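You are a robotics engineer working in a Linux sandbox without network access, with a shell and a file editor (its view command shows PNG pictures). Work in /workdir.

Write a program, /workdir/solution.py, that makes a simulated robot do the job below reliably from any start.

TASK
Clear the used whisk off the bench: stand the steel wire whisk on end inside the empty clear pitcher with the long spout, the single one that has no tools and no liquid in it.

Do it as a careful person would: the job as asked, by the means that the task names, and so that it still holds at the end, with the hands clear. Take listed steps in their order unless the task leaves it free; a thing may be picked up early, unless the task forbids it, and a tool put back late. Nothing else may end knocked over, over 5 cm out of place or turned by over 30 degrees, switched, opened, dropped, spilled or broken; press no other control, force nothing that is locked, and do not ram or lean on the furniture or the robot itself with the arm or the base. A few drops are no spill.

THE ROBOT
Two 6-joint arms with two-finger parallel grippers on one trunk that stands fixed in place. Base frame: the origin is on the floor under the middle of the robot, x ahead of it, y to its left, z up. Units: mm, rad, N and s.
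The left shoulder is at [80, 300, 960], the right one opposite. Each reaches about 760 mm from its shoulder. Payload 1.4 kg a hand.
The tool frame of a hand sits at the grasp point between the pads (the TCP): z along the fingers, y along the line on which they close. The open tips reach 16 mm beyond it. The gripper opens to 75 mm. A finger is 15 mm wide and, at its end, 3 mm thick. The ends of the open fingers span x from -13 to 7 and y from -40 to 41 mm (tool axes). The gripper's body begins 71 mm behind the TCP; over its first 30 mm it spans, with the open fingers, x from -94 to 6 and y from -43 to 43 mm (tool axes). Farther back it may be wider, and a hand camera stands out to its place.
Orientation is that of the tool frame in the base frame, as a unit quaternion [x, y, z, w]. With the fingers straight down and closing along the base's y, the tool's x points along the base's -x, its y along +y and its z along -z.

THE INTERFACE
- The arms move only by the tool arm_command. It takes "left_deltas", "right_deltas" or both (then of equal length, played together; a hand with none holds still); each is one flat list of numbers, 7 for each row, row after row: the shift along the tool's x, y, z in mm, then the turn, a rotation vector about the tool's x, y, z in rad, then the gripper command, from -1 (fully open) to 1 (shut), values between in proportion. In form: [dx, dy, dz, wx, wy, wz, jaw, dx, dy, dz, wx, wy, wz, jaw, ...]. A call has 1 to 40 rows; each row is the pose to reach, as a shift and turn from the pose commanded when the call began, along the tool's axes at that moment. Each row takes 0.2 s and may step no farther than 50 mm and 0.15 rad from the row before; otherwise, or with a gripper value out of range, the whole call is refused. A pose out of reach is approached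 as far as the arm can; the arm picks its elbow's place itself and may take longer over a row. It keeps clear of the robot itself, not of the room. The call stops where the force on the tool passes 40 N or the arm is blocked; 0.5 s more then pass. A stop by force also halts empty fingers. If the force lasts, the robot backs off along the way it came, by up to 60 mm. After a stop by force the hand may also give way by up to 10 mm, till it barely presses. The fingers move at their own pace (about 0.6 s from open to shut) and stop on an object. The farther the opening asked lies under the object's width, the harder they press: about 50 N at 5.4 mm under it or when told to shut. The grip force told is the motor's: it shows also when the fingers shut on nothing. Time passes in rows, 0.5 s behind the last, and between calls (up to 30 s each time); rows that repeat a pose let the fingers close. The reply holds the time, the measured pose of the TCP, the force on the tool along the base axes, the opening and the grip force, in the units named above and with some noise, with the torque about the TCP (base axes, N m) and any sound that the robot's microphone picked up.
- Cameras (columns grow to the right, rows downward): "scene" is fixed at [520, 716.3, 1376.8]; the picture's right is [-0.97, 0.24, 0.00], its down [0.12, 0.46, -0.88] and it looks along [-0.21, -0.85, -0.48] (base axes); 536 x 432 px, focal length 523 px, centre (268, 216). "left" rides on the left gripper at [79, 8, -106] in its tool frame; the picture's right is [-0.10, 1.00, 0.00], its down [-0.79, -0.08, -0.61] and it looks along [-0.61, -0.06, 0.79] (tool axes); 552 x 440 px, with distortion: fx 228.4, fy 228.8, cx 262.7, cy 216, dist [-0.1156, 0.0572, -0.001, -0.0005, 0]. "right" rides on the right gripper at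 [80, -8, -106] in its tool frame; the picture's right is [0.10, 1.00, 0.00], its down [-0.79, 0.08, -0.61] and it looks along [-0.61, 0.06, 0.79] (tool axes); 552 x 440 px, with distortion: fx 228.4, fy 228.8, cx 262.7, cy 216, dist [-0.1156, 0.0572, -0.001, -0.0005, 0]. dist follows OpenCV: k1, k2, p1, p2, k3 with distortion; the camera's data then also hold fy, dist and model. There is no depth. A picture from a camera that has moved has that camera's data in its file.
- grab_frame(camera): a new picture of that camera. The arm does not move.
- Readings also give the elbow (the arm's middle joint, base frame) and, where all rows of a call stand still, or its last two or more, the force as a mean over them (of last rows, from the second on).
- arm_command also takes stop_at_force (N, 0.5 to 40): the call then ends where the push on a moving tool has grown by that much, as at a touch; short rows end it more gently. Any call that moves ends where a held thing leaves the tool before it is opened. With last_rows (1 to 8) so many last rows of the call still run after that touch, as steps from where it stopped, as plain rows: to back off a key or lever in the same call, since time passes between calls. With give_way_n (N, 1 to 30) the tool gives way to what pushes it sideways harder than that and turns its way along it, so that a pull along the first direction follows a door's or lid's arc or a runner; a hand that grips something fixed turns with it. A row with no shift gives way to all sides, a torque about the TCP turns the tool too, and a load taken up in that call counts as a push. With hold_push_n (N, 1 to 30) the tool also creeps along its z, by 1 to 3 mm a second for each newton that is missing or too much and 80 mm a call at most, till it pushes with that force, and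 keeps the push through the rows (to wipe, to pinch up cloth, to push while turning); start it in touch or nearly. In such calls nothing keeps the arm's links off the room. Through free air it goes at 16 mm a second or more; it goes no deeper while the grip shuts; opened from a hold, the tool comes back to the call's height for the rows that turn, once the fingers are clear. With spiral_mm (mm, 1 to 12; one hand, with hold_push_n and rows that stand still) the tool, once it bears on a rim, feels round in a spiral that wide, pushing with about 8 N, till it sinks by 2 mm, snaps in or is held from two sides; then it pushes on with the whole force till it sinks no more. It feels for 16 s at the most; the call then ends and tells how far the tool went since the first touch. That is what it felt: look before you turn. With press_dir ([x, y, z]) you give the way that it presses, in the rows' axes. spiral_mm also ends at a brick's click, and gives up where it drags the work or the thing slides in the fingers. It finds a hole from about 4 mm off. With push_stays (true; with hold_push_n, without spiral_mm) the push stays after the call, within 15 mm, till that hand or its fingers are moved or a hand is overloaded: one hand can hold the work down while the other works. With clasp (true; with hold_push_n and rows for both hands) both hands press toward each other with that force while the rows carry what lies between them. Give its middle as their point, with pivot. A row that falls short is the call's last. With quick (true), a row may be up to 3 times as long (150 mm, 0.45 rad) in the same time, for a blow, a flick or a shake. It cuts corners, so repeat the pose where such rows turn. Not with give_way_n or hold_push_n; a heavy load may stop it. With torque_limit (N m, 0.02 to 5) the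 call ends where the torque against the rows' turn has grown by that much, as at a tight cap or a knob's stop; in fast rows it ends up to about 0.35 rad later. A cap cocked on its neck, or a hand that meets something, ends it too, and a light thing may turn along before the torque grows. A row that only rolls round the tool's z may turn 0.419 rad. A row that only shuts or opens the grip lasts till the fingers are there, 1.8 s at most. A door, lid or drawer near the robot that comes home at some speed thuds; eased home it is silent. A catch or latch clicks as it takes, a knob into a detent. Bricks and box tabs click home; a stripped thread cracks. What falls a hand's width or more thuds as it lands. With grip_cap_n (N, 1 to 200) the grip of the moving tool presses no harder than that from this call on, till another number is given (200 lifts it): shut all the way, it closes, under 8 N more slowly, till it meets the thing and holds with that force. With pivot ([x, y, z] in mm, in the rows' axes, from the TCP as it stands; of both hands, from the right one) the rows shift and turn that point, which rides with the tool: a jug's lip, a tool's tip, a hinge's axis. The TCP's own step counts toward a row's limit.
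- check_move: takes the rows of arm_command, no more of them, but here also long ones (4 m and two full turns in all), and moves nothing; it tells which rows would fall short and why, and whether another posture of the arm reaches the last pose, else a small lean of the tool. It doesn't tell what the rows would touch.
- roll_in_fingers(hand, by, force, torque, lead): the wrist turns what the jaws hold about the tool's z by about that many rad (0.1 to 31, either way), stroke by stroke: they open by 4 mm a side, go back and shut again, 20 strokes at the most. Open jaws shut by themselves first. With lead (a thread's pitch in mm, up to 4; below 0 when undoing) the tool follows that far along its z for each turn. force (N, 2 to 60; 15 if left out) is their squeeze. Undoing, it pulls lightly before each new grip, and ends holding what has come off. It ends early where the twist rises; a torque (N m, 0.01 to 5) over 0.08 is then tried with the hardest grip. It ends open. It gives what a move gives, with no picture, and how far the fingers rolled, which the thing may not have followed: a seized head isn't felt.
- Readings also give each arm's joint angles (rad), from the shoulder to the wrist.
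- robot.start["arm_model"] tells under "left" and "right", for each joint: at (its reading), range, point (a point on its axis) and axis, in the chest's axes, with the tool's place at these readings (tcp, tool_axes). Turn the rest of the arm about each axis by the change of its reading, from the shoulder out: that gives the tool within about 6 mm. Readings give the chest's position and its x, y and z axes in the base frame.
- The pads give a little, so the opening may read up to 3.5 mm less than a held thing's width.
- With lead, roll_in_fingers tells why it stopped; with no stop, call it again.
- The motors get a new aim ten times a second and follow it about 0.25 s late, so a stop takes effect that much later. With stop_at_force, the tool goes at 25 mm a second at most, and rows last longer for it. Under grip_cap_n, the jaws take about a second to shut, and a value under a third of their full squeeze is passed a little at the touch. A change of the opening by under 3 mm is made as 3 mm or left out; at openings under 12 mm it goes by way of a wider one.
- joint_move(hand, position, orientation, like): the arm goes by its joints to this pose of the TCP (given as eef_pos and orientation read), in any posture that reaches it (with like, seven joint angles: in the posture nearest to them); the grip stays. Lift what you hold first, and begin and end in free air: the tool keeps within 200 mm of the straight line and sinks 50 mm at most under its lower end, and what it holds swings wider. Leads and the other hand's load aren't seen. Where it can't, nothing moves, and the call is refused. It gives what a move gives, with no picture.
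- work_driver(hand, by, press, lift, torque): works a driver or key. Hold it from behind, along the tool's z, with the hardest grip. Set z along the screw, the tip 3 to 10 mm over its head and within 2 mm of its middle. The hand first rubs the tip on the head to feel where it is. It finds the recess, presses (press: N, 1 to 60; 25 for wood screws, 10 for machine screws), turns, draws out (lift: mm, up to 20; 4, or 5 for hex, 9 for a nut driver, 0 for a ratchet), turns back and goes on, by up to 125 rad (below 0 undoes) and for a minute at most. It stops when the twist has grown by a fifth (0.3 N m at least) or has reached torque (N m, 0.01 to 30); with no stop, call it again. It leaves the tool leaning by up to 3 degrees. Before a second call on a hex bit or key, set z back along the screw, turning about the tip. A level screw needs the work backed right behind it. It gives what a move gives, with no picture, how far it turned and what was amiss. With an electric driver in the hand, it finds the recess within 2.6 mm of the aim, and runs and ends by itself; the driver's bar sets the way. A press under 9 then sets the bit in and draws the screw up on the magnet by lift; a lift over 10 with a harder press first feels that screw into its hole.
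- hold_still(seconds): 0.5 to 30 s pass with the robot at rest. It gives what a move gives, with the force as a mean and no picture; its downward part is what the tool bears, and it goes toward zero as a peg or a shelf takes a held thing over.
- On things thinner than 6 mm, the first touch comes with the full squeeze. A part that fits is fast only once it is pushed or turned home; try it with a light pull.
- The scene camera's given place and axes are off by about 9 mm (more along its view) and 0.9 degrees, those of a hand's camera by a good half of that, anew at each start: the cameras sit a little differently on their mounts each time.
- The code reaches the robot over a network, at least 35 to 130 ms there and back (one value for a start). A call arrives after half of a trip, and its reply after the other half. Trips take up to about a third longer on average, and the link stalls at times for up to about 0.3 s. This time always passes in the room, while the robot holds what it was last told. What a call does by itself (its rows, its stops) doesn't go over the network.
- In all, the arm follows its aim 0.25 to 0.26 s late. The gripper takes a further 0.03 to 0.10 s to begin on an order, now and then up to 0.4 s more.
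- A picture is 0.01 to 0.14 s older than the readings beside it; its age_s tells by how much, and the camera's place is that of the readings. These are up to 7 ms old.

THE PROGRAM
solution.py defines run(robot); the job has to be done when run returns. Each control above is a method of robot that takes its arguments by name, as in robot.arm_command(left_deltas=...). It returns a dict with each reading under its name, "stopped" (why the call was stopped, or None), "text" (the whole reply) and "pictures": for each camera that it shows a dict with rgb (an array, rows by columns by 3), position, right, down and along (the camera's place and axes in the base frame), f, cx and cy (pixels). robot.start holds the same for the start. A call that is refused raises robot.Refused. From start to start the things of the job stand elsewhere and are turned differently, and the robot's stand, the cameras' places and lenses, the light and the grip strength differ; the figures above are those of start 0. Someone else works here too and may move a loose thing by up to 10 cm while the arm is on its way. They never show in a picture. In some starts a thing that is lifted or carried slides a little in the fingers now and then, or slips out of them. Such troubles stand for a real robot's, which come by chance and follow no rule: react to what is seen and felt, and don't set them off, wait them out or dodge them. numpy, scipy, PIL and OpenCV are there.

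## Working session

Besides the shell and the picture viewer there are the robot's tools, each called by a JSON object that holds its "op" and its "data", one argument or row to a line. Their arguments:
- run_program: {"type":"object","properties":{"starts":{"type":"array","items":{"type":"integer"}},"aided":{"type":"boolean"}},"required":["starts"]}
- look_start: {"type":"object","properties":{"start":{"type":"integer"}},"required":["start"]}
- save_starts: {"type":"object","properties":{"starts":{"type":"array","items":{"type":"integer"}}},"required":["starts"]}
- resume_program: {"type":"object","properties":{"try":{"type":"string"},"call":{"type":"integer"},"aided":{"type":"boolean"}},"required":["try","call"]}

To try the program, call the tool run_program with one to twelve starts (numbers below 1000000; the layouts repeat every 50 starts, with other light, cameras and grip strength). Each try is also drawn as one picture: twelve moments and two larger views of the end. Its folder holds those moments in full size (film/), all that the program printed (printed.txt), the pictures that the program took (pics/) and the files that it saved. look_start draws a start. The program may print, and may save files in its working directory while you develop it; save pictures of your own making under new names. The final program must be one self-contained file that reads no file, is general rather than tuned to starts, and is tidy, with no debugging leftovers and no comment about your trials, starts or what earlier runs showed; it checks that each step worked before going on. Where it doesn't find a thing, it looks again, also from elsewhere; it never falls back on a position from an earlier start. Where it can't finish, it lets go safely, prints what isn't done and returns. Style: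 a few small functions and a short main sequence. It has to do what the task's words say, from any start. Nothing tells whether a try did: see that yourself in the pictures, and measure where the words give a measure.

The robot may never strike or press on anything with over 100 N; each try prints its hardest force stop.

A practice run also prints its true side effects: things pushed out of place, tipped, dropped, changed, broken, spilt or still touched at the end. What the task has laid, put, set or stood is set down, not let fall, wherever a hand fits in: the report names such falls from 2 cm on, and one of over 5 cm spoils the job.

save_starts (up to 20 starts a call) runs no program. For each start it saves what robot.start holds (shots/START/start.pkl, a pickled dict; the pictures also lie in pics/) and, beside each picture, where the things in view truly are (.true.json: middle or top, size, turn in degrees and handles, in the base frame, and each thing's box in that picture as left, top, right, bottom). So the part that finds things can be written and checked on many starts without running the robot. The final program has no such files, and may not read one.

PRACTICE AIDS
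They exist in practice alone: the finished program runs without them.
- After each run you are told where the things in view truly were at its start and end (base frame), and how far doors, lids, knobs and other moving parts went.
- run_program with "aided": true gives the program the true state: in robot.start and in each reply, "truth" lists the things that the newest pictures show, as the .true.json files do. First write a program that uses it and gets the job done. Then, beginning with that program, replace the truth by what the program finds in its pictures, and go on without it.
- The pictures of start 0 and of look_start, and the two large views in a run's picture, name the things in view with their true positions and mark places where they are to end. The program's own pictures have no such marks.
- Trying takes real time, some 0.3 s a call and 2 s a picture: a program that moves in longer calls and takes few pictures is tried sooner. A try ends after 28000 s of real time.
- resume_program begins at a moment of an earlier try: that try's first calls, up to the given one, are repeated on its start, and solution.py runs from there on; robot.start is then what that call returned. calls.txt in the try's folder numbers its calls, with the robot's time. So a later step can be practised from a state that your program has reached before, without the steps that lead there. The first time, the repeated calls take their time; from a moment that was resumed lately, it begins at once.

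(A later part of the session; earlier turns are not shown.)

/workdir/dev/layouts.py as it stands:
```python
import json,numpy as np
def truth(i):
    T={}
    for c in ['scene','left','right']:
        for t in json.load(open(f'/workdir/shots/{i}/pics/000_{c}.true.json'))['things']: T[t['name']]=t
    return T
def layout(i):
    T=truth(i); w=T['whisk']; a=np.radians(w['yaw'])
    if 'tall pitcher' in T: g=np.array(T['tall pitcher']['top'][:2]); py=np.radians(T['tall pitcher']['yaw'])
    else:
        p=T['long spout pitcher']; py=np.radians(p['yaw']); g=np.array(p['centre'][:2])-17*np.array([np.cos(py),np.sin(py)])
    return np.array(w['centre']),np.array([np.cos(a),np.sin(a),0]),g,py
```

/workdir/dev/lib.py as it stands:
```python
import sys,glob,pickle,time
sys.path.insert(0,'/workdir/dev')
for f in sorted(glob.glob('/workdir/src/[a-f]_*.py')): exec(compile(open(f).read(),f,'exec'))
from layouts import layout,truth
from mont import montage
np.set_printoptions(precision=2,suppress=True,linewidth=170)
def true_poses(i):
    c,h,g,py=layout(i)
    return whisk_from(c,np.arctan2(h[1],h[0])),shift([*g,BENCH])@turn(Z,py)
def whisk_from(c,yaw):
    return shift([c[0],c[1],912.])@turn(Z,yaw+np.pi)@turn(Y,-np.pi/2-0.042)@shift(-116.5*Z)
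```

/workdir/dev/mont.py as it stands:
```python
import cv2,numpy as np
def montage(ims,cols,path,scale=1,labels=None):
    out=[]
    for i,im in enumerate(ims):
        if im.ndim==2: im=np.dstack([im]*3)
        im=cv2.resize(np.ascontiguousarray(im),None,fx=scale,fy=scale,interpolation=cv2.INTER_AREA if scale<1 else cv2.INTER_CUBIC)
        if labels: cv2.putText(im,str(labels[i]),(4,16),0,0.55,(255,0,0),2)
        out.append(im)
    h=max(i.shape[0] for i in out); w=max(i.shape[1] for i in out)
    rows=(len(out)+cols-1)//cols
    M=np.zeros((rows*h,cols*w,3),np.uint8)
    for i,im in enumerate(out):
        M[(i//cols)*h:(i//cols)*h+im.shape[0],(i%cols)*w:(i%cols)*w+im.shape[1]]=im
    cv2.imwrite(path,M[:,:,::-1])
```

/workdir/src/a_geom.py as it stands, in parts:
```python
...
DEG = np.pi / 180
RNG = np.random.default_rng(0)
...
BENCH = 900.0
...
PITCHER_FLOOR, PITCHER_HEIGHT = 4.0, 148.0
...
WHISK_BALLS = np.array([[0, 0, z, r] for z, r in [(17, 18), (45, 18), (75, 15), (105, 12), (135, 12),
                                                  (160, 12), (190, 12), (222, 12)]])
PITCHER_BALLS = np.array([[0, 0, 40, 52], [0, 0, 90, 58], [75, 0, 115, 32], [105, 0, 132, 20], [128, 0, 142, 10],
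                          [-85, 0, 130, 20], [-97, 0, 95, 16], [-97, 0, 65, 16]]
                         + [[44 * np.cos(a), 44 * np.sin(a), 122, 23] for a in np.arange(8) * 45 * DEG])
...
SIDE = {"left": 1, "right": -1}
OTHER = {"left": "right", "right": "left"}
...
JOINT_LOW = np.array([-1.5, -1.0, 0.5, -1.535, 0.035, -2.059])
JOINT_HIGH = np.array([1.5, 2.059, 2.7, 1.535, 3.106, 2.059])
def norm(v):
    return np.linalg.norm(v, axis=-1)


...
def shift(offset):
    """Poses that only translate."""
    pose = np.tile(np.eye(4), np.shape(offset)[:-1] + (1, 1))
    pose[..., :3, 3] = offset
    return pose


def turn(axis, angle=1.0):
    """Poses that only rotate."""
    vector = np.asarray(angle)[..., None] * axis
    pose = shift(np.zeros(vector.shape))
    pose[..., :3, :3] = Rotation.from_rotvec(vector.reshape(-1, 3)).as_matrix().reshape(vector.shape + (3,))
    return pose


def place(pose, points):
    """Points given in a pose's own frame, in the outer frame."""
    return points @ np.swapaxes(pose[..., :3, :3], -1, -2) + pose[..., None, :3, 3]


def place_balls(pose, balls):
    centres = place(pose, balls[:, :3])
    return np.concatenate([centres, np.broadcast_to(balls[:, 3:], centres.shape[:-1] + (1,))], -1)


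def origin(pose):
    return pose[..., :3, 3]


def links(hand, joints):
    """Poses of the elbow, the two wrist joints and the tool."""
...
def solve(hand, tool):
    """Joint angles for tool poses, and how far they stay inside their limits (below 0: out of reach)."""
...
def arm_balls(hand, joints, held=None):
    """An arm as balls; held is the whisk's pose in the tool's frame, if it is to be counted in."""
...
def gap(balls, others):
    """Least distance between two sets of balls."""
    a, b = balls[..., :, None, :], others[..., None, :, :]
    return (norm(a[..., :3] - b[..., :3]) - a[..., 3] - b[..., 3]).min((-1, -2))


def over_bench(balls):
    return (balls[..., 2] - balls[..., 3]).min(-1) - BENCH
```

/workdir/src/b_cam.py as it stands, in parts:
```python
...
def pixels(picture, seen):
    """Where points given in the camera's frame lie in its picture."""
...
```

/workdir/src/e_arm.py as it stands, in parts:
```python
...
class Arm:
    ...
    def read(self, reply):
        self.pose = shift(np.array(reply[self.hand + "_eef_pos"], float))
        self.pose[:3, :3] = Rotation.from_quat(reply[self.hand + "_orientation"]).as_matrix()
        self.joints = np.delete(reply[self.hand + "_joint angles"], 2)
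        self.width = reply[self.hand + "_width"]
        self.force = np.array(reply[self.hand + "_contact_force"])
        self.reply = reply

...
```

```bash
cd /workdir; cat > src/c_plan.py <<'E'


# ---------------------------------------------------------------- planning
PICK_ALONG, PASS_ALONG = 158.0, 205.0   # where on the whisk the two hands grip
HOVER, LEAN = 178.0, 15 * DEG           # the tip's height before it goes in; the lean it is left with
BARRED = 1000.0                         # the cost of what must not be


class Setback(Exception):
    """A step did not work out."""


def search(cost, bounds, first=4000, count=600, rounds=8):
    """The cheapest parameters within bounds and their cost, by sampling ever closer to the best so far."""
    low, high = np.array(bounds, float).T
    pool, costs = np.empty((0, len(low))), np.empty(0)
    fresh = RNG.uniform(low, high, (first, len(low)))
    for done in range(rounds + 1):
        pool, costs = np.r_[pool, fresh], np.concatenate([costs] + [cost(*part.T) for part in
                                                                    np.array_split(fresh, len(fresh) // 1000 + 1)])
        keep = np.argsort(costs)[:max(40 - 5 * done, 5)]
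        pool, costs = pool[keep], costs[keep]
        spread = 0.1 * 0.7 ** done * (high - low) * RNG.random((count, 1))
        fresh = np.clip(RNG.choice(pool, count) + spread * RNG.normal(size=(count, len(low))), low, high)
    return pool[0], costs[0]


def plan(cost, bounds, purpose, **options):
    found, price = search(cost, bounds, **options)
    if price >= BARRED:
        raise Setback(f"no clear pose within reach {purpose}")
    return found


def want(value, least, enough):
    """A cost that is 0 for a value that is enough, 1 at its least and barred below that."""
    short = (enough - value) / (enough - least)
    return np.where(short > 1, BARRED * short, np.maximum(short, 0) ** 2)


def vectors(*columns):
    return np.stack(np.broadcast_arrays(*columns), -1)


def grip_pose(along, slant, side):
    """Tool poses in the whisk's frame, with the fingers coming from its +x.

    along: where on its axis; slant: how far the fingers point toward the head;
    side: above 0 with the hand's camera toward the head, else toward the handle's end.
    """
    return shift(along * Z) @ turn(Y, -np.pi / 2 - slant) @ turn(Z, np.pi * (side > 0))


def over(tool):
    """Where a hand waits before it goes down to a grip on the bench."""
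    return shift(25 * Z) @ tool @ shift(-45 * Z)


def plan_pick(hand, whisk, obstacles):
    """The tool pose with which a hand best takes the lying whisk by its handle, and what that costs."""
    def tools(slant, lean, side):
        tool = whisk @ turn(Z, lean) @ grip_pose(PICK_ALONG, slant, side)
        tips = place(tool, np.array([[x, y, 16] for x in (-8, 5) for y in (-10, 10)]))
        return tool @ shift(((tips[..., 2].min(-1) - BENCH) / -tool[..., 2, 2])[..., None] * Z)

    def cost(slant, lean, side):
        tool = tools(slant, lean, side)
        joints, slack = solve(hand, np.stack([tool, over(tool)]))
        camera_low = -slant * np.sign(side)
        return ((lean / DEG / 10) ** 2 + (slant / DEG / 25) ** 2 + want(camera_low, -28 * DEG, -20 * DEG)
                + 4 * want(slack.min(0), 0, 0.15) + 15 * want(gap(arm_balls(hand, joints), obstacles).min(0), 5, 50)
                + (side > 0) * 2 * np.maximum(slant / DEG / 20 + 0.5, 0))

    found, price = search(cost, [(-42 * DEG, 42 * DEG), (-42 * DEG, 42 * DEG), (-1, 1)], first=1500, count=200)
    return tools(*found), price


def plan_pass(giver, held, pitcher):
    """Tool poses of the giver and the taker for passing the whisk, low over the free part of the bench."""
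    taker = OTHER[giver]
    along = PASS_ALONG if origin(np.linalg.inv(held))[2] < (PICK_ALONG + PASS_ALONG) / 2 else PICK_ALONG
    back = np.stack([np.eye(4), shift(-70 * Z)])[:, None]

    def tools(x, y, z, heading, pitch, roll, round_whisk, slant):
        give = shift(vectors(x, y, z)) @ turn(Z, heading * SIDE[giver]) @ turn(Y, pitch) @ turn(Z, roll)
        return give, give @ held @ turn(Z, round_whisk) @ grip_pose(along, slant, 1) @ shift(3 * Z)

    def cost(*parameters):
        give, take = tools(*parameters)
        (q_give, slack_give), (q_take, slack_take) = solve(giver, give @ back), solve(taker, take @ back)
        price = 6 * want(np.minimum(slack_give, slack_take).min(0), 0.05, 0.3)
        ok = price < BARRED
        giving, taking = arm_balls(giver, q_give[0, ok]), arm_balls(taker, q_take[:, ok])
        whisk = place_balls(give[ok] @ held, WHISK_BALLS)
        both, middle = np.concatenate([giving, *taking, whisk], -2), whisk[:, 4, :3]
        price[ok] += (8 * want(gap(both, place_balls(pitcher, PITCHER_BALLS)), 30, 80)
                      + 8 * want(over_bench(both), 30, 60) + 12 * want(gap(giving, taking[0]), 5, 30)
                      + (middle[:, 2] - BENCH) / 100 + np.abs(middle[:, 0] - 570) / 40
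                      + 3 * want(norm((middle - origin(pitcher))[:, :2]), 0, 250))
        return price + 3 * BARRED * ~ok

    return tools(*plan(cost, [(450, 620), (-120, 220), (980, 1200), (-1.8, 0.4), (1.2, 2.9), (-2.5, 2.5), (-4, 4),
                              (10 * DEG, 28 * DEG)], "to pass the whisk", first=30000, count=1000, rounds=10))


def plan_insert(hand, held, pitcher):
    """Poses of the whisk over the rim and on the pitcher's floor, where it leans away from the spout."""
    to_shoulder = place(np.linalg.inv(pitcher), np.array([[60, 300 * SIDE[hand], 0]]))[0]
    homeward = np.arctan2(to_shoulder[1], to_shoulder[0])

    def whisks(toward, spin, entry):
        return np.stack([pitcher @ turn(Z, homeward) @ shift(HOVER * Z) @ turn(Y, entry) @ turn(Z, spin - homeward),
                         pitcher @ turn(Z, toward) @ shift(8 * X + PITCHER_FLOOR * Z) @ turn(Y, LEAN)
                         @ turn(Z, spin - toward)])

    def cost(toward, spin, entry):
        joints, slack = solve(hand, whisks(toward, spin, entry) @ np.linalg.inv(held))
        room = gap(arm_balls(hand, joints[1]), place_balls(pitcher, PITCHER_BALLS))
        return (6 * want(slack.min(0), 0.04, 0.3) + 6 * want(room, 5, 40) + ((toward - np.pi) / DEG / 70) ** 2
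                + (entry / DEG / 25) ** 2 + (joints[..., 4] - np.pi / 2).mean(0) ** 2)

    return whisks(*plan(cost, [(90 * DEG, 270 * DEG), (-4, 4), (0, 30 * DEG)], "to stand the whisk in the pitcher",
                        first=1500, count=200))


def plan_route(hand, start, goal, held, obstacles):
    """Joint angles to go through from start to goal, bent away from the direct way as far as needed."""
    t = np.linspace(0, 1, 21)[:, None, None]

    def routes(*detour):
        early, late = vectors(*detour[:6]), vectors(*detour[6:])
        return start + t * (goal - start) + 3 * t * (1 - t) * ((1 - t) * early + t * late)

    def cost(*detour):
        joints = routes(*detour)
        balls = arm_balls(hand, joints, held)
        room = np.minimum(gap(balls, obstacles), over_bench(balls))
        wanted = np.minimum(55, np.minimum(room[0] + 200 * t[..., 0], room[-1] + 200 * (1 - t[..., 0])))
        slack = np.minimum(joints - JOINT_LOW, JOINT_HIGH - joints).min(-1)
        return (norm(np.diff(balls[..., :3], axis=0)).mean(-1).sum(0) / 30 + np.maximum(wanted - room, 0).max(0)
                + want(room.min(0) - np.minimum(room[[0, -1]].min(0) - 5, 15), 0, 5)
                + want(slack.min(0) - np.minimum(slack[[0, -1]].min(0) - 0.01, 0.03), 0, 0.01))

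    direct = np.zeros((12, 1))
    if cost(*direct)[0] > norm(np.diff(arm_balls(hand, routes(*direct), held)[..., :3], axis=0)).mean(-1).sum() / 30 + 4:
        direct = plan(cost, [(-1, 1)] * 12, "on the way", first=200, count=60, rounds=6)
    return routes(*direct)[:, 0]


def plan_view(arm, points, obstacles, cost_of_eye):
    """A tool pose from which the hand's camera sees all the points beside its own fingers."""
    rows, columns = arm.picture["rgb"].shape[:2]

    def cost(*joints):
        joints = vectors(*joints)
        camera, balls = links(arm.hand, joints)[-1] @ arm.mount, arm_balls(arm.hand, joints)
        u, v = np.moveaxis(pixels(arm.picture, place(np.linalg.inv(camera), points)), -1, 0)
        inside = np.minimum.reduce([u, columns - u, v, rows - v, np.maximum(185 - v, np.abs(u - columns / 2) - 190)])
        room = np.minimum(gap(balls, obstacles), over_bench(balls) - 110)
        return (cost_of_eye(origin(camera)) + 3 * want(inside.min(-1), 0, 45) + 3 * want(room, 35, 80)
                + 0.15 * norm(joints - arm.joints))

    return links(arm.hand, plan(cost, [(-1.0, 1.3), (-0.6, 1.0), (0.6, 2.0), (-0.6, 1.47), (0.6, 2.55), (-2, 2)],
                                "to look from", first=3000, count=300))[-1]
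E
cat > dev/t_route.py <<'E'
exec(open('/workdir/dev/lib.py').read())
def facing(p,heading,pitch): return shift(np.array(p,float))@turn(Z,heading*DEG)@turn(Y,(180-pitch)*DEG)
def rt(name,h,q0,T,held,obs):
    q1=solve(h,T)[0];t0=time.time()
    try:
        r=plan_route(h,q0,q1,held,obs)
        b=arm_balls(h,r,held); room=np.minimum(gap(b,obs),over_bench(b))
        return q1,' %s %d/%d/%d%s'%(name,room[0],room.min(),room[-1],'*' if time.time()-t0>0.2 else '')
    except Setback:
        b=arm_balls(h,np.array([q0,q1]),held); room=np.minimum(gap(b,obs),over_bench(b))
        return q1,' %s FAIL %s'%(name,room)
for i in range(50):
    W,P=true_poses(i); t0=time.time(); PB=place_balls(P,PITCHER_BALLS)
    home={h:facing([290,300*s,1140],-5*s,32) for h,s in SIDE.items()}
    q={h:solve(h,home[h])[0] for h in SIDE}
    ob=lambda h,held=None:np.concatenate([PB,arm_balls(OTHER[h],q[OTHER[h]],held)])
    h='left';T,c=plan_pick(h,W,ob(h)); held=np.linalg.inv(T)@W;o=OTHER[h];G=np.linalg.inv(held)
    out='%2d c%.0f/%.0f sl%3d le%3d %+d'%(i,c,min(99,plan_pick(o,W,ob(o))[1]),np.degrees(np.arcsin(-G[2,2])),np.degrees(np.arcsin(T[2,1])),-np.sign(G[2,0]))
    q[h],s=rt('pick',h,q[h],over(T),None,ob(h))
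    give,take=plan_pass(h,held,P);qg,sg=solve(h,give);qt,st=solve(o,take)
    out+=' %s ap%d an%d el%d'%(origin(give).round(),gap(arm_balls(h,qg),arm_balls(o,qt)),np.degrees(np.arccos(give[:3,2]@take[:3,2])),np.degrees(np.arcsin((give@held)[2,2])))
    q[h],s=rt('give',h,q[h],give,held,ob(h));out+=s
    q[o],s=rt('take',o,q[o],take@shift(-70*Z),None,ob(o,held));out+=s
    q[o]=solve(o,take)[0];q[h]=solve(h,give@shift(-70*Z))[0];held=np.linalg.inv(take)@give@held
    q[h],s=rt('away',h,q[h],home[h],None,ob(h,held));out+=s
    ho,en=plan_insert(o,held,P)
    q[o],s=rt('hov',o,q[o],ho@np.linalg.inv(held),held,ob(o));out+=s
    print(out,'%.1fs'%(time.time()-t0))
E
python3 dev/t_route.py
```

```text
 0 c1/23 sl-17 le  4 +1 [ 565.   42. 1165.] ap23 an115 el77 give 63/63/85* take 209/40/40 away 51/51/224 hov 77/28/28* 2.3s
 1 c1/4 sl 24 le -2 -1 [ 544.  217. 1006.] ap20 an119 el9 give 60/59/60* take 224/42/42 away 23/23/172* hov 59/28/28* 2.7s
 2 c0/7 sl  4 le  0 -1 [ 564.  196. 1063.] ap29 an80 el34 give 65/60/60 take 199/41/41* away 40/40/178* hov 60/28/28* 2.5s
 3 c1/99 sl-25 le -4 +1 [ 573.  163. 1130.] ap27 an105 el49 give 61/61/102 take 224/41/41* away 49/49/214* hov 102/28/28* 2.6s
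 4 c2/99 sl-34 le  0 +1 [ 572.  173. 1090.] ap29 an108 el51 give 58/58/61* take 224/41/41* away 45/45/224* hov 61/28/28* 3.1s
 5 c0/4 sl -9 le  5 -1 [ 565.  155. 1009.] ap29 an62 el10 give 65/59/59* take 181/40/40* away 48/48/181* hov 59/28/28* 3.1s
 6 c2/99 sl  8 le 13 -1 [ 547.  108. 1031.] ap26 an154 el20 give 63/59/59* take 224/43/43* away 44/44/224* hov 59/28/28* 2.9s
 7 c0/6 sl  2 le  0 -1 [ 556.  220. 1081.] ap28 an73 el29 give 65/63/90 take 224/40/40* away 42/42/97* hov 78/28/28* 2.6s
 8 c1/99 sl-28 le  0 +1 [ 566.  217. 1116.] ap28 an109 el59 give 61/61/76* take 224/42/42* away 47/47/190* hov 76/28/28* 3.0s
 9 c0/12 sl-14 le  3 +1 [ 551.  214. 1146.] ap20 an119 el52 give 64/58/113* take 224/41/41* away 52/51/169 hov 85/28/28* 2.6s
10 c0/8 sl  0 le  0 -1 [ 559.  214. 1054.] ap28 an72 el30 give 65/60/60* take 224/39/39* away 43/43/148* hov 60/28/28* 2.9s
11 c0/2 sl -9 le  0 -1 [ 558.  210. 1129.] ap29 an67 el25 give 65/57/113 take 224/39/39* away 52/52/134* hov 81/28/28* 2.4s
12 c2/6 sl-36 le -1 +1 [ 569.  178. 1089.] ap29 an112 el52 give 57/54/59* take 101/39/39* away 43/43/224* hov 59/28/28* 3.0s
13 c1/99 sl-18 le -1 +1 [ 566.   40. 1158.] ap23 an115 el77 give 63/63/94* take 214/40/40 away 51/51/224 hov 78/28/28* 2.1s
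14 c1/14 sl-15 le -3 +1 [ 572.   96. 1099.] ap21 an118 el58 give 64/59/59* take 182/40/40 away 52/52/224 hov 59/28/28* 2.1s
15 c1/23 sl-16 le  0 -1 [ 559.  175. 1135.] ap29 an61 el35 give 64/61/133 take 224/41/41* away 42/42/114* hov 103/28/28* 2.5s
16 c4/7 sl -5 le-18 -1 [ 564.  209. 1028.] ap30 an69 el17 give 60/60/60 take 224/40/40* away 51/51/178 hov 60/28/28* 2.0s
17 c0/99 sl 14 le  2 -1 [ 545.  130. 1016.] ap25 an149 el14 give 63/57/59* take 224/41/41* away 45/45/224* hov 59/28/28* 2.9s
18 c2/99 sl-25 le -6 +1 [ 569.  177. 1138.] ap28 an111 el50 give 61/61/109 take 201/41/41* away 49/49/219* hov 91/28/28* 2.5s
19 c0/3 sl  4 le  0 -1 [ 558.  170. 1138.] ap29 an81 el41 give 65/62/112 take 208/40/40* away 40/40/161* hov 85/28/28* 2.4s
20 c3/2 sl-35 le  7 +1 [ 572.  143. 1014.] ap26 an84 el11 give 58/58/62 take 224/40/40* away 45/45/223 hov 59/28/28* 2.0s
21 c0/99 sl-11 le  0 -1 [ 568.  194. 1010.] ap30 an71 el10 give 65/56/59* take 203/39/39* away 52/52/174 hov 59/28/28* 2.7s
22 c1/99 sl -5 le 11 -1 [ 556.  191. 1130.] ap29 an59 el29 give 64/64/107* take 224/34/34* away 42/42/119* hov 78/28/28* 2.9s
23 c0/9 sl 10 le  1 -1 [ 546.  180. 1022.] ap26 an152 el13 give 64/55/59* take 181/41/41* away 48/48/220* hov 70/28/28* 2.9s
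24 c10/99 sl -5 le 30 -1 [ 555.  172. 1019.] ap29 an64 el13 give 51/51/59* take 224/40/40* away 54/51/134 hov 59/28/28* 2.5s
25 c0/18 sl  0 le  0 -1 [ 558.  197. 1054.] ap30 an75 el30 give 65/59/59 take 224/41/41* away 44/44/124* hov 59/28/28* 2.5s
26 c0/99 sl  0 le  3 -1 [ 563. -120. 1142.] ap26 an50 el-2 give 65/63/78* take 125/10/10* away 30/30/223* hov 107/28/28* 2.9s
27 c0/99 sl  8 le  3 -1 [ 546.  220. 1004.] ap25 an129 el9 give 64/59/59* take 177/39/39* away 37/37/165* hov 59/28/28* 3.0s
28 c1/17 sl-20 le  3 +1 [ 565.  206. 1085.] ap24 an112 el48 give 63/59/59* take 224/41/41* away 50/50/209 hov 59/28/28* 2.6s
29 c1/99 sl-21 le  0 +1 [ 567.  208. 1177.] ap24 an107 el50 give 63/63/148 take 224/40/40* away 49/49/189* hov 107/28/28* 2.5s
30 c9/9 sl  6 le 17 +1 [ 550.  -97. 1177.] ap7 an127 el29 give 33/33/80* take 218/41/41* away 38/38/224* hov 135/28/28* 3.2s
31 c1/3 sl-20 le  0 +1 [ 547.  192. 1100.] ap25 an113 el54 give 51/51/65* take 224/40/40* away 50/50/194* hov 65/28/28* 3.0s
32 c2/6 sl-20 le -9 -1 [ 569.  219. 1005.] ap29 an60 el8 give 62/59/59 take 134/42/42* away 36/36/161* hov 59/28/28* 2.4s
33 c0/15 sl  5 le  2 -1 [ 560.  182. 1096.] ap28 an70 el45 give 65/54/73 take 195/40/40* away 37/37/103* hov 73/29/29* 2.4s
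34 c0/12 sl  3 le  0 -1 [ 557.  120. 1123.] ap29 an76 el49 give 65/60/95 take 224/41/41* away 41/41/142* hov 86/28/28* 2.5s
35 c0/2 sl 12 le  3 -1 [ 546.  167. 1034.] ap28 an107 el-3 give 63/63/103 take 181/39/39* away 34/34/219* hov 62/28/28* 2.4s
36 c0/99 sl  8 le  1 -1 [ 561.  213. 1067.] ap28 an81 el37 give 64/59/59 take 159/41/41* away 35/35/143* hov 59/28/28* 2.4s
37 c9/16 sl-27 le -2 -1 [ 564.  219. 1009.] ap29 an65 el10 give 21/21/59* take 224/41/41* away 47/47/159* hov 59/28/28* 2.9s
38 c4/99 sl-41 le-10 +1 [ 578.  134. 1002.] ap29 an78 el7 give 54/54/59* take 160/42/42 away 40/40/224 hov 59/29/29* 2.1s
39 c0/1 sl  3 le  0 -1 [ 553.  219. 1058.] ap27 an69 el2 give 65/65/126 take 224/39/39* away 42/42/141* hov 72/28/28* 2.4s
40 c2/99 sl-21 le  3 -1 [ 561.  185. 1066.] ap30 an62 el35 give 62/59/64* take 224/42/42* away 39/39/107* hov 64/28/28* 2.9s
41 c1/0 sl  6 le -6 -1 [ 546.  172. 1021.] ap27 an137 el2 give 64/64/82* take 181/42/42* away 40/40/210* hov 61/28/28* 3.0s
42 c0/5 sl  0 le  0 -1 [ 563.  216. 1019.] ap30 an66 el14 give 65/60/60* take 195/43/43* away 42/42/137* hov 60/28/28* 2.9s
43 c0/1 sl  0 le  0 -1 [ 562.  220. 1013.] ap28 an67 el12 give 65/58/58 take 224/41/41* away 45/45/133* hov 58/28/28* 2.5s
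44 c4/99 sl-42 le 11 +1 [ 573.  189. 1014.] ap29 an103 el12 give 54/54/59 take 185/39/39* away 40/40/224* hov 59/28/28* 2.5s
45 c1/26 sl-11 le -6 -1 [ 565.  219. 1012.] ap29 an63 el11 give 64/56/59 take 215/41/41* away 47/47/165* hov 59/28/28* 2.6s
46 c1/2 sl-18 le -7 -1 [ 558.  101. 1011.] ap29 an64 el11 give 63/54/59 take 224/41/41* away 48/48/187* hov 59/28/28* 2.4s
47 c0/99 sl  0 le  0 -1 [ 555.  220. 1071.] ap29 an72 el39 give 65/60/60* take 224/39/39* away 44/44/87* hov 60/28/28* 2.8s
48 c0/6 sl  3 le  0 -1 [ 557.  112. 1062.] ap30 an83 el34 give 65/59/59 take 184/40/40* away 40/40/191* hov 59/28/28* 2.4s
49 c0/1 sl  7 le  0 -1 [ 558.  214. 1069.] ap29 an87 el38 give 64/55/59 take 140/39/39* away 37/37/146* hov 59/28/28* 2.4s
```

```bash
cd /workdir; ls; ls src dev runs view | head -100; cat src/a_geom.py src/b_cam.py
```

```text
dev
pics
runs
shots
solution.py
src
start0
view
dev:
aided.py
cam.py
exp1.py
exp2.py
grip_view.py
kin.py
layouts.py
lib.py
mont.py
mot.py
reach.py
reach2.py
rect.py
t_plan.py
t_route.py

runs:
004_start0
005_start0
005_start7
006_start0
006_start1
006_start24

src:
a_geom.py
b_cam.py
c_plan.py
e_arm.py

view:
a.png
b.png
"""Stand the wire whisk on its head in the empty long-spout pitcher.

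One hand picks the whisk up by its handle and passes it to the other, which lowers it into
the pitcher while the free hand's camera watches.  Units: mm, rad, N; poses are 4x4 matrices.
"""
import cv2
import numpy as np
from scipy.spatial.transform import Rotation, Slerp

X, Y, Z = np.eye(3)
DEG = np.pi / 180
RNG = np.random.default_rng(0)

# ---------------------------------------------------------------- sizes of the things
BENCH = 900.0
WHISK_LENGTH, NECK, HANDLE_RADIUS = 233.0, 135.0, 7.0
# A whisk's frame sits at the tip of its head, z toward the handle.  Rows: z, radius.
HEAD = np.array([[0, 0], [1, 7], [5, 12], [12, 15.5], [25, 17], [45, 15.5], [70, 12], [100, 7], [NECK, 2.5]])
# A pitcher's frame sits under the middle of its floor, x toward the spout.
PITCHER_FLOOR, PITCHER_HEIGHT = 4.0, 148.0

# Things as balls (x, y, z, radius), to keep clear of.
WHISK_BALLS = np.array([[0, 0, z, r] for z, r in [(17, 18), (45, 18), (75, 15), (105, 12), (135, 12),
                                                  (160, 12), (190, 12), (222, 12)]])
PITCHER_BALLS = np.array([[0, 0, 40, 52], [0, 0, 90, 58], [75, 0, 115, 32], [105, 0, 132, 20], [128, 0, 142, 10],
                          [-85, 0, 130, 20], [-97, 0, 95, 16], [-97, 0, 65, 16]]
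                         + [[44 * np.cos(a), 44 * np.sin(a), 122, 23] for a in np.arange(8) * 45 * DEG])
HAND_BALLS = np.array([[-2, 29, 6, 11], [-2, -29, 6, 11], [-12, 34, -20, 19], [-12, -34, -20, 19],
                       [-18, 38, -50, 25], [-18, -38, -50, 25], [-62, 32, -62, 22], [-62, -32, -62, 22],
                       [-44, 0, -88, 45], [-44, 0, -130, 35], [30, 0, -114, 14], [60, 0, -114, 14],
                       [88, 0, -116, 20]])

# ---------------------------------------------------------------- the arms
SIDE = {"left": 1, "right": -1}
OTHER = {"left": "right", "right": "left"}
UPPER_ARM, FOREARM, FOREARM_BEND, WRIST = 264.0, 252.2, 0.2402, 74.0
WRIST_TO_TCP = np.array([44.0, 0.0, 166.3])
JOINT_LOW = np.array([-1.5, -1.0, 0.5, -1.535, 0.035, -2.059])
JOINT_HIGH = np.array([1.5, 2.059, 2.7, 1.535, 3.106, 2.059])


def norm(v):
    return np.linalg.norm(v, axis=-1)


def unit(v):
    return v / norm(v)[..., None]


def shift(offset):
    """Poses that only translate."""
    pose = np.tile(np.eye(4), np.shape(offset)[:-1] + (1, 1))
    pose[..., :3, 3] = offset
    return pose


def turn(axis, angle=1.0):
    """Poses that only rotate."""
    vector = np.asarray(angle)[..., None] * axis
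    pose = shift(np.zeros(vector.shape))
    pose[..., :3, :3] = Rotation.from_rotvec(vector.reshape(-1, 3)).as_matrix().reshape(vector.shape + (3,))
    return pose


def place(pose, points):
    """Points given in a pose's own frame, in the outer frame."""
    return points @ np.swapaxes(pose[..., :3, :3], -1, -2) + pose[..., None, :3, 3]


def place_balls(pose, balls):
    centres = place(pose, balls[:, :3])
    return np.concatenate([centres, np.broadcast_to(balls[:, 3:], centres.shape[:-1] + (1,))], -1)


def origin(pose):
    return pose[..., :3, 3]


def links(hand, joints):
    """Poses of the elbow, the two wrist joints and the tool."""
    side, q = SIDE[hand], np.moveaxis(joints, -1, 0)
    shoulder = shift([60, 300 * side, 960]) @ turn(Z, -side * q[0]) @ shift(20 * X) @ turn(Y, q[1])
    elbow = shoulder @ shift(UPPER_ARM * Z) @ turn(Y, q[2] - FOREARM_BEND)
    pitch = elbow @ shift(FOREARM * Z) @ turn(Y, q[3] + FOREARM_BEND)
    yaw = pitch @ shift(WRIST * Z) @ turn(X, -side * (q[4] - np.pi / 2))
    return elbow, pitch, yaw, yaw @ turn(Z, -side * q[5]) @ shift(WRIST_TO_TCP)


def solve(hand, tool):
    """Joint angles for tool poses, and how far they stay inside their limits (below 0: out of reach)."""
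    side = SIDE[hand]
    wrist = place(tool, -WRIST_TO_TCP[None])[..., 0, :] - [60, 300 * side, 960]
    heading = np.arctan2(wrist[..., 1], wrist[..., 0])
    m = turn(Z, -heading) @ tool
    pitch = (np.arctan2(m[..., 0, 2], m[..., 2, 2]) + 0.5) % (2 * np.pi) - 0.5
    out = norm(wrist[..., :2]) - 20 - WRIST * np.sin(pitch)
    up = wrist[..., 2] - WRIST * np.cos(pitch)
    bend = np.arccos(np.clip((out ** 2 + up ** 2 - UPPER_ARM ** 2 - FOREARM ** 2) / (2 * UPPER_ARM * FOREARM), -1, 1))
    lift = np.arctan2(out, up) - np.arctan2(FOREARM * np.sin(bend), UPPER_ARM + FOREARM * np.cos(bend))
    joints = np.stack([-side * heading, lift, bend + FOREARM_BEND, pitch - lift - bend - FOREARM_BEND,
                       np.pi / 2 + side * np.arcsin(np.clip(m[..., 1, 2], -1, 1)),
                       -side * np.arctan2(m[..., 1, 0], m[..., 1, 1])], -1)
    return joints, np.minimum(joints - JOINT_LOW, JOINT_HIGH - joints).min(-1)


def arm_balls(hand, joints, held=None):
    """An arm as balls; held is the whisk's pose in the tool's frame, if it is to be counted in."""
    elbow, pitch, yaw, tool = links(hand, joints)
    parts = [place_balls(tool, HAND_BALLS),
             place_balls(yaw, np.array([[0, 0, 0, 42], [-65, 0, -5, 42]])),
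             place_balls(pitch, np.array([[0, 0, 0, 45]])),
             place_balls(elbow, np.array([[0, 0, z, 40] for z in (0, 60, 120, 180)]))]
    if held is not None:
        parts.append(place_balls(tool @ held, WHISK_BALLS))
    return np.concatenate(parts, -2)


def gap(balls, others):
    """Least distance between two sets of balls."""
    a, b = balls[..., :, None, :], others[..., None, :, :]
    return (norm(a[..., :3] - b[..., :3]) - a[..., 3] - b[..., 3]).min((-1, -2))


def over_bench(balls):
    return (balls[..., 2] - balls[..., 3]).min(-1) - BENCH


# ---------------------------------------------------------------- cameras
def camera_pose(picture):
    pose = shift(np.asarray(picture["position"], float))
    pose[:3, :3] = np.transpose([picture["right"], picture["down"], picture["along"]])
    return pose


def pixels(picture, seen):
    """Where points given in the camera's frame lie in its picture."""
    depth = np.maximum(seen[..., 2], 1e-3)
    x, y = np.clip(seen[..., 0] / depth, -3, 3), np.clip(seen[..., 1] / depth, -3, 3)
    k1, k2, p1, p2 = (float(k) for k in picture.get("dist", np.zeros(4))[:4])
    r2 = x * x + y * y
    gain = 1 + r2 * (k1 + k2 * r2)
    return np.stack([picture["cx"] + picture["f"] * (x * gain + 2 * p1 * x * y + p2 * (r2 + 2 * x * x)),
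                     picture["cy"] + picture.get("fy", picture["f"]) * (y * gain + 2 * p2 * x * y + p1 * (r2 + 2 * y * y))],
                    -1)
```

```bash
cd /workdir; cat src/c_plan.py src/e_arm.py
```

```text
# ---------------------------------------------------------------- planning
PICK_ALONG, PASS_ALONG = 158.0, 205.0   # where on the whisk the two hands grip
HOVER, LEAN = 178.0, 15 * DEG           # the tip's height before it goes in; the lean it is left with
BARRED = 1000.0                         # the cost of what must not be


class Setback(Exception):
    """A step did not work out."""


def search(cost, bounds, first=4000, count=600, rounds=8):
    """The cheapest parameters within bounds and their cost, by sampling ever closer to the best so far."""
    low, high = np.array(bounds, float).T
    pool, costs = np.empty((0, len(low))), np.empty(0)
    fresh = RNG.uniform(low, high, (first, len(low)))
    for done in range(rounds + 1):
        pool, costs = np.r_[pool, fresh], np.concatenate([costs] + [cost(*part.T) for part in
                                                                    np.array_split(fresh, len(fresh) // 1000 + 1)])
        keep = np.argsort(costs)[:max(40 - 5 * done, 5)]
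        pool, costs = pool[keep], costs[keep]
        spread = 0.1 * 0.7 ** done * (high - low) * RNG.random((count, 1))
        fresh = np.clip(RNG.choice(pool, count) + spread * RNG.normal(size=(count, len(low))), low, high)
    return pool[0], costs[0]


def plan(cost, bounds, purpose, **options):
    found, price = search(cost, bounds, **options)
    if price >= BARRED:
        raise Setback(f"no clear pose within reach {purpose}")
    return found


def want(value, least, enough):
    """A cost that is 0 for a value that is enough, 1 at its least and barred below that."""
    short = (enough - value) / (enough - least)
    return np.where(short > 1, BARRED * short, np.maximum(short, 0) ** 2)


def vectors(*columns):
    return np.stack(np.broadcast_arrays(*columns), -1)


def grip_pose(along, slant, side):
    """Tool poses in the whisk's frame, with the fingers coming from its +x.

    along: where on its axis; slant: how far the fingers point toward the head;
    side: above 0 with the hand's camera toward the head, else toward the handle's end.
    """
    return shift(along * Z) @ turn(Y, -np.pi / 2 - slant) @ turn(Z, np.pi * (side > 0))


def over(tool):
    """Where a hand waits before it goes down to a grip on the bench."""
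    return shift(25 * Z) @ tool @ shift(-45 * Z)


def plan_pick(hand, whisk, obstacles):
    """The tool pose with which a hand best takes the lying whisk by its handle, and what that costs."""
    def tools(slant, lean, side):
        tool = whisk @ turn(Z, lean) @ grip_pose(PICK_ALONG, slant, side)
        tips = place(tool, np.array([[x, y, 16] for x in (-8, 5) for y in (-10, 10)]))
        return tool @ shift(((tips[..., 2].min(-1) - BENCH) / -tool[..., 2, 2])[..., None] * Z)

    def cost(slant, lean, side):
        tool = tools(slant, lean, side)
        joints, slack = solve(hand, np.stack([tool, over(tool)]))
        camera_low = -slant * np.sign(side)
        return ((lean / DEG / 10) ** 2 + (slant / DEG / 25) ** 2 + want(camera_low, -28 * DEG, -20 * DEG)
                + 4 * want(slack.min(0), 0, 0.15) + 15 * want(gap(arm_balls(hand, joints), obstacles).min(0), 5, 50)
                + (side > 0) * 2 * np.maximum(slant / DEG / 20 + 0.5, 0))

    found, price = search(cost, [(-42 * DEG, 42 * DEG), (-42 * DEG, 42 * DEG), (-1, 1)], first=1500, count=200)
    return tools(*found), price


def plan_pass(giver, held, pitcher):
    """Tool poses of the giver and the taker for passing the whisk, low over the free part of the bench."""
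    taker = OTHER[giver]
    along = PASS_ALONG if origin(np.linalg.inv(held))[2] < (PICK_ALONG + PASS_ALONG) / 2 else PICK_ALONG
    back = np.stack([np.eye(4), shift(-70 * Z)])[:, None]

    def tools(x, y, z, heading, pitch, roll, round_whisk, slant):
        give = shift(vectors(x, y, z)) @ turn(Z, heading * SIDE[giver]) @ turn(Y, pitch) @ turn(Z, roll)
        return give, give @ held @ turn(Z, round_whisk) @ grip_pose(along, slant, 1) @ shift(3 * Z)

    def cost(*parameters):
        give, take = tools(*parameters)
        (q_give, slack_give), (q_take, slack_take) = solve(giver, give @ back), solve(taker, take @ back)
        price = 6 * want(np.minimum(slack_give, slack_take).min(0), 0.05, 0.3)
        ok = price < BARRED
        giving, taking = arm_balls(giver, q_give[0, ok]), arm_balls(taker, q_take[:, ok])
        whisk = place_balls(give[ok] @ held, WHISK_BALLS)
        both, middle = np.concatenate([giving, *taking, whisk], -2), whisk[:, 4, :3]
        price[ok] += (8 * want(gap(both, place_balls(pitcher, PITCHER_BALLS)), 30, 80)
                      + 8 * want(over_bench(both), 30, 60) + 12 * want(gap(giving, taking[0]), 5, 30)
                      + (middle[:, 2] - BENCH) / 100 + np.abs(middle[:, 0] - 570) / 40
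                      + 3 * want(norm((middle - origin(pitcher))[:, :2]), 0, 250))
        return price + 3 * BARRED * ~ok

    return tools(*plan(cost, [(450, 620), (-120, 220), (980, 1200), (-1.8, 0.4), (1.2, 2.9), (-2.5, 2.5), (-4, 4),
                              (10 * DEG, 28 * DEG)], "to pass the whisk", first=30000, count=1000, rounds=10))


def plan_insert(hand, held, pitcher):
    """Poses of the whisk over the rim and on the pitcher's floor, where it leans away from the spout."""
    to_shoulder = place(np.linalg.inv(pitcher), np.array([[60, 300 * SIDE[hand], 0]]))[0]
    homeward = np.arctan2(to_shoulder[1], to_shoulder[0])

    def whisks(toward, spin, entry):
        return np.stack([pitcher @ turn(Z, homeward) @ shift(HOVER * Z) @ turn(Y, entry) @ turn(Z, spin - homeward),
                         pitcher @ turn(Z, toward) @ shift(8 * X + PITCHER_FLOOR * Z) @ turn(Y, LEAN)
                         @ turn(Z, spin - toward)])

    def cost(toward, spin, entry):
        joints, slack = solve(hand, whisks(toward, spin, entry) @ np.linalg.inv(held))
        room = gap(arm_balls(hand, joints[1]), place_balls(pitcher, PITCHER_BALLS))
        return (6 * want(slack.min(0), 0.04, 0.3) + 6 * want(room, 5, 40) + ((toward - np.pi) / DEG / 70) ** 2
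                + (entry / DEG / 25) ** 2 + (joints[..., 4] - np.pi / 2).mean(0) ** 2)

    return whisks(*plan(cost, [(90 * DEG, 270 * DEG), (-4, 4), (0, 30 * DEG)], "to stand the whisk in the pitcher",
                        first=1500, count=200))


def plan_route(hand, start, goal, held, obstacles):
    """Joint angles to go through from start to goal, bent away from the direct way as far as needed."""
    t = np.linspace(0, 1, 21)[:, None, None]

    def routes(*detour):
        early, late = vectors(*detour[:6]), vectors(*detour[6:])
        return start + t * (goal - start) + 3 * t * (1 - t) * ((1 - t) * early + t * late)

    def cost(*detour):
        joints = routes(*detour)
        balls = arm_balls(hand, joints, held)
        room = np.minimum(gap(balls, obstacles), over_bench(balls))
        wanted = np.minimum(55, np.minimum(room[0] + 200 * t[..., 0], room[-1] + 200 * (1 - t[..., 0])))
        slack = np.minimum(joints - JOINT_LOW, JOINT_HIGH - joints).min(-1)
        return (norm(np.diff(balls[..., :3], axis=0)).mean(-1).sum(0) / 30 + np.maximum(wanted - room, 0).max(0)
                + want(room.min(0) - np.minimum(room[[0, -1]].min(0) - 5, 15), 0, 5)
                + want(slack.min(0) - np.minimum(slack[[0, -1]].min(0) - 0.01, 0.03), 0, 0.01))

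    direct = np.zeros((12, 1))
    if cost(*direct)[0] > norm(np.diff(arm_balls(hand, routes(*direct), held)[..., :3], axis=0)).mean(-1).sum() / 30 + 4:
        direct = plan(cost, [(-1, 1)] * 12, "on the way", first=200, count=60, rounds=6)
    return routes(*direct)[:, 0]


def plan_view(arm, points, obstacles, cost_of_eye):
    """A tool pose from which the hand's camera sees all the points beside its own fingers."""
    rows, columns = arm.picture["rgb"].shape[:2]

    def cost(*joints):
        joints = vectors(*joints)
        camera, balls = links(arm.hand, joints)[-1] @ arm.mount, arm_balls(arm.hand, joints)
        u, v = np.moveaxis(pixels(arm.picture, place(np.linalg.inv(camera), points)), -1, 0)
        inside = np.minimum.reduce([u, columns - u, v, rows - v, np.maximum(185 - v, np.abs(u - columns / 2) - 190)])
        room = np.minimum(gap(balls, obstacles), over_bench(balls) - 110)
        return (cost_of_eye(origin(camera)) + 3 * want(inside.min(-1), 0, 45) + 3 * want(room, 35, 80)
                + 0.15 * norm(joints - arm.joints))

    return links(arm.hand, plan(cost, [(-1.0, 1.3), (-0.6, 1.0), (0.6, 2.0), (-0.6, 1.47), (0.6, 2.55), (-2, 2)],
                                "to look from", first=3000, count=300))[-1]


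# ---------------------------------------------------------------- moving
class Arm:
    """One arm: its readings, the pose it was last told and the whisk's pose in its hand."""

    def __init__(self, robot, hand):
        self.robot, self.hand = robot, hand
        self.read(robot.start)
        self.aim, self.opening, self.held = self.pose, 75.0, None
        self.picture = robot.start["pictures"][hand]
        self.mount = np.linalg.inv(self.pose) @ camera_pose(self.picture)

    def read(self, reply):
        self.pose = shift(np.array(reply[self.hand + "_eef_pos"], float))
        self.pose[:3, :3] = Rotation.from_quat(reply[self.hand + "_orientation"]).as_matrix()
        self.joints = np.delete(reply[self.hand + "_joint angles"], 2)
        self.width = reply[self.hand + "_width"]
        self.force = np.array(reply[self.hand + "_contact_force"])
        self.reply = reply

    def balls(self):
        return arm_balls(self.hand, self.joints, self.held)

    def play(self, poses, openings):
        """Send rows; a stop on the way is a setback."""
        for first in range(0, len(poses), 40):
            rows, widths = np.linalg.inv(self.aim) @ poses[first:first + 40], openings[first:first + 40]
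            table = np.c_[origin(rows), Rotation.from_matrix(rows[:, :3, :3]).as_rotvec(), 1 - 2 * widths / 75]
            reply = self.robot.arm_command(**{self.hand + "_deltas": table.ravel().tolist()})
            self.read(reply)
            self.aim, self.opening = self.aim @ rows[-1], widths[-1]
            TRACE(self)
            if reply["stopped"]:
                self.aim = self.pose
                raise Setback(f"the {self.hand} arm stopped: {reply['stopped']}")

    def follow(self, poses, step=40.0):
        """Go through closely spaced poses, at most a step in each row."""
        poses = np.concatenate([self.aim[None], poses])
        angles = Rotation.from_matrix((np.linalg.inv(poses[:-1]) @ poses[1:])[:, :3, :3]).magnitude()
        way = np.r_[0, np.cumsum(np.maximum(norm(np.diff(origin(poses), axis=0)) / step, angles / 0.13) + 1e-9)]
        marks = np.linspace(0, way[-1], int(np.ceil(way[-1])) + 1)[1:]
        rows = shift(np.stack([np.interp(marks, way, column) for column in origin(poses).T], -1))
        rows[:, :3, :3] = Slerp(way, Rotation.from_matrix(poses[:, :3, :3]))(marks).as_matrix()
        self.play(rows, np.full(len(rows), self.opening))

    def go(self, pose, step=25.0):
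        """Straight to a pose."""
        self.follow(pose[None], step)

    def settle(self, pose):
        """Make up for the distance at which the soft joints have come to rest."""
        for _ in range(2):
            miss = origin(pose) - origin(self.pose)
            if norm(miss) > 3:
                self.go(shift(miss) @ self.aim)

    def travel(self, pose, obstacles):
        """To a pose by the joints, round the obstacles."""
        route = plan_route(self.hand, solve(self.hand, self.aim)[0], solve(self.hand, pose)[0], self.held, obstacles)
        self.follow(links(self.hand, route[1:])[-1])

    def set_jaw(self, *openings):
        widths = np.array(openings + openings[-1:] * 2, float)
        self.play(np.tile(self.aim, (len(widths), 1, 1)), widths)

    def touch_down(self, way, limit):
        """Creep along a direction till the tool no longer follows; tell whether it met something."""
        for _ in range(int(limit / 6)):
            before = origin(self.pose)
            self.go(shift(6 * way) @ self.aim)
            if (origin(self.pose) - before) @ way < 2.2 and (origin(self.aim) - origin(self.pose)) @ way > 9:
                return True
        return False

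    def grips_handle(self):
        return 8 < self.width < 19
```

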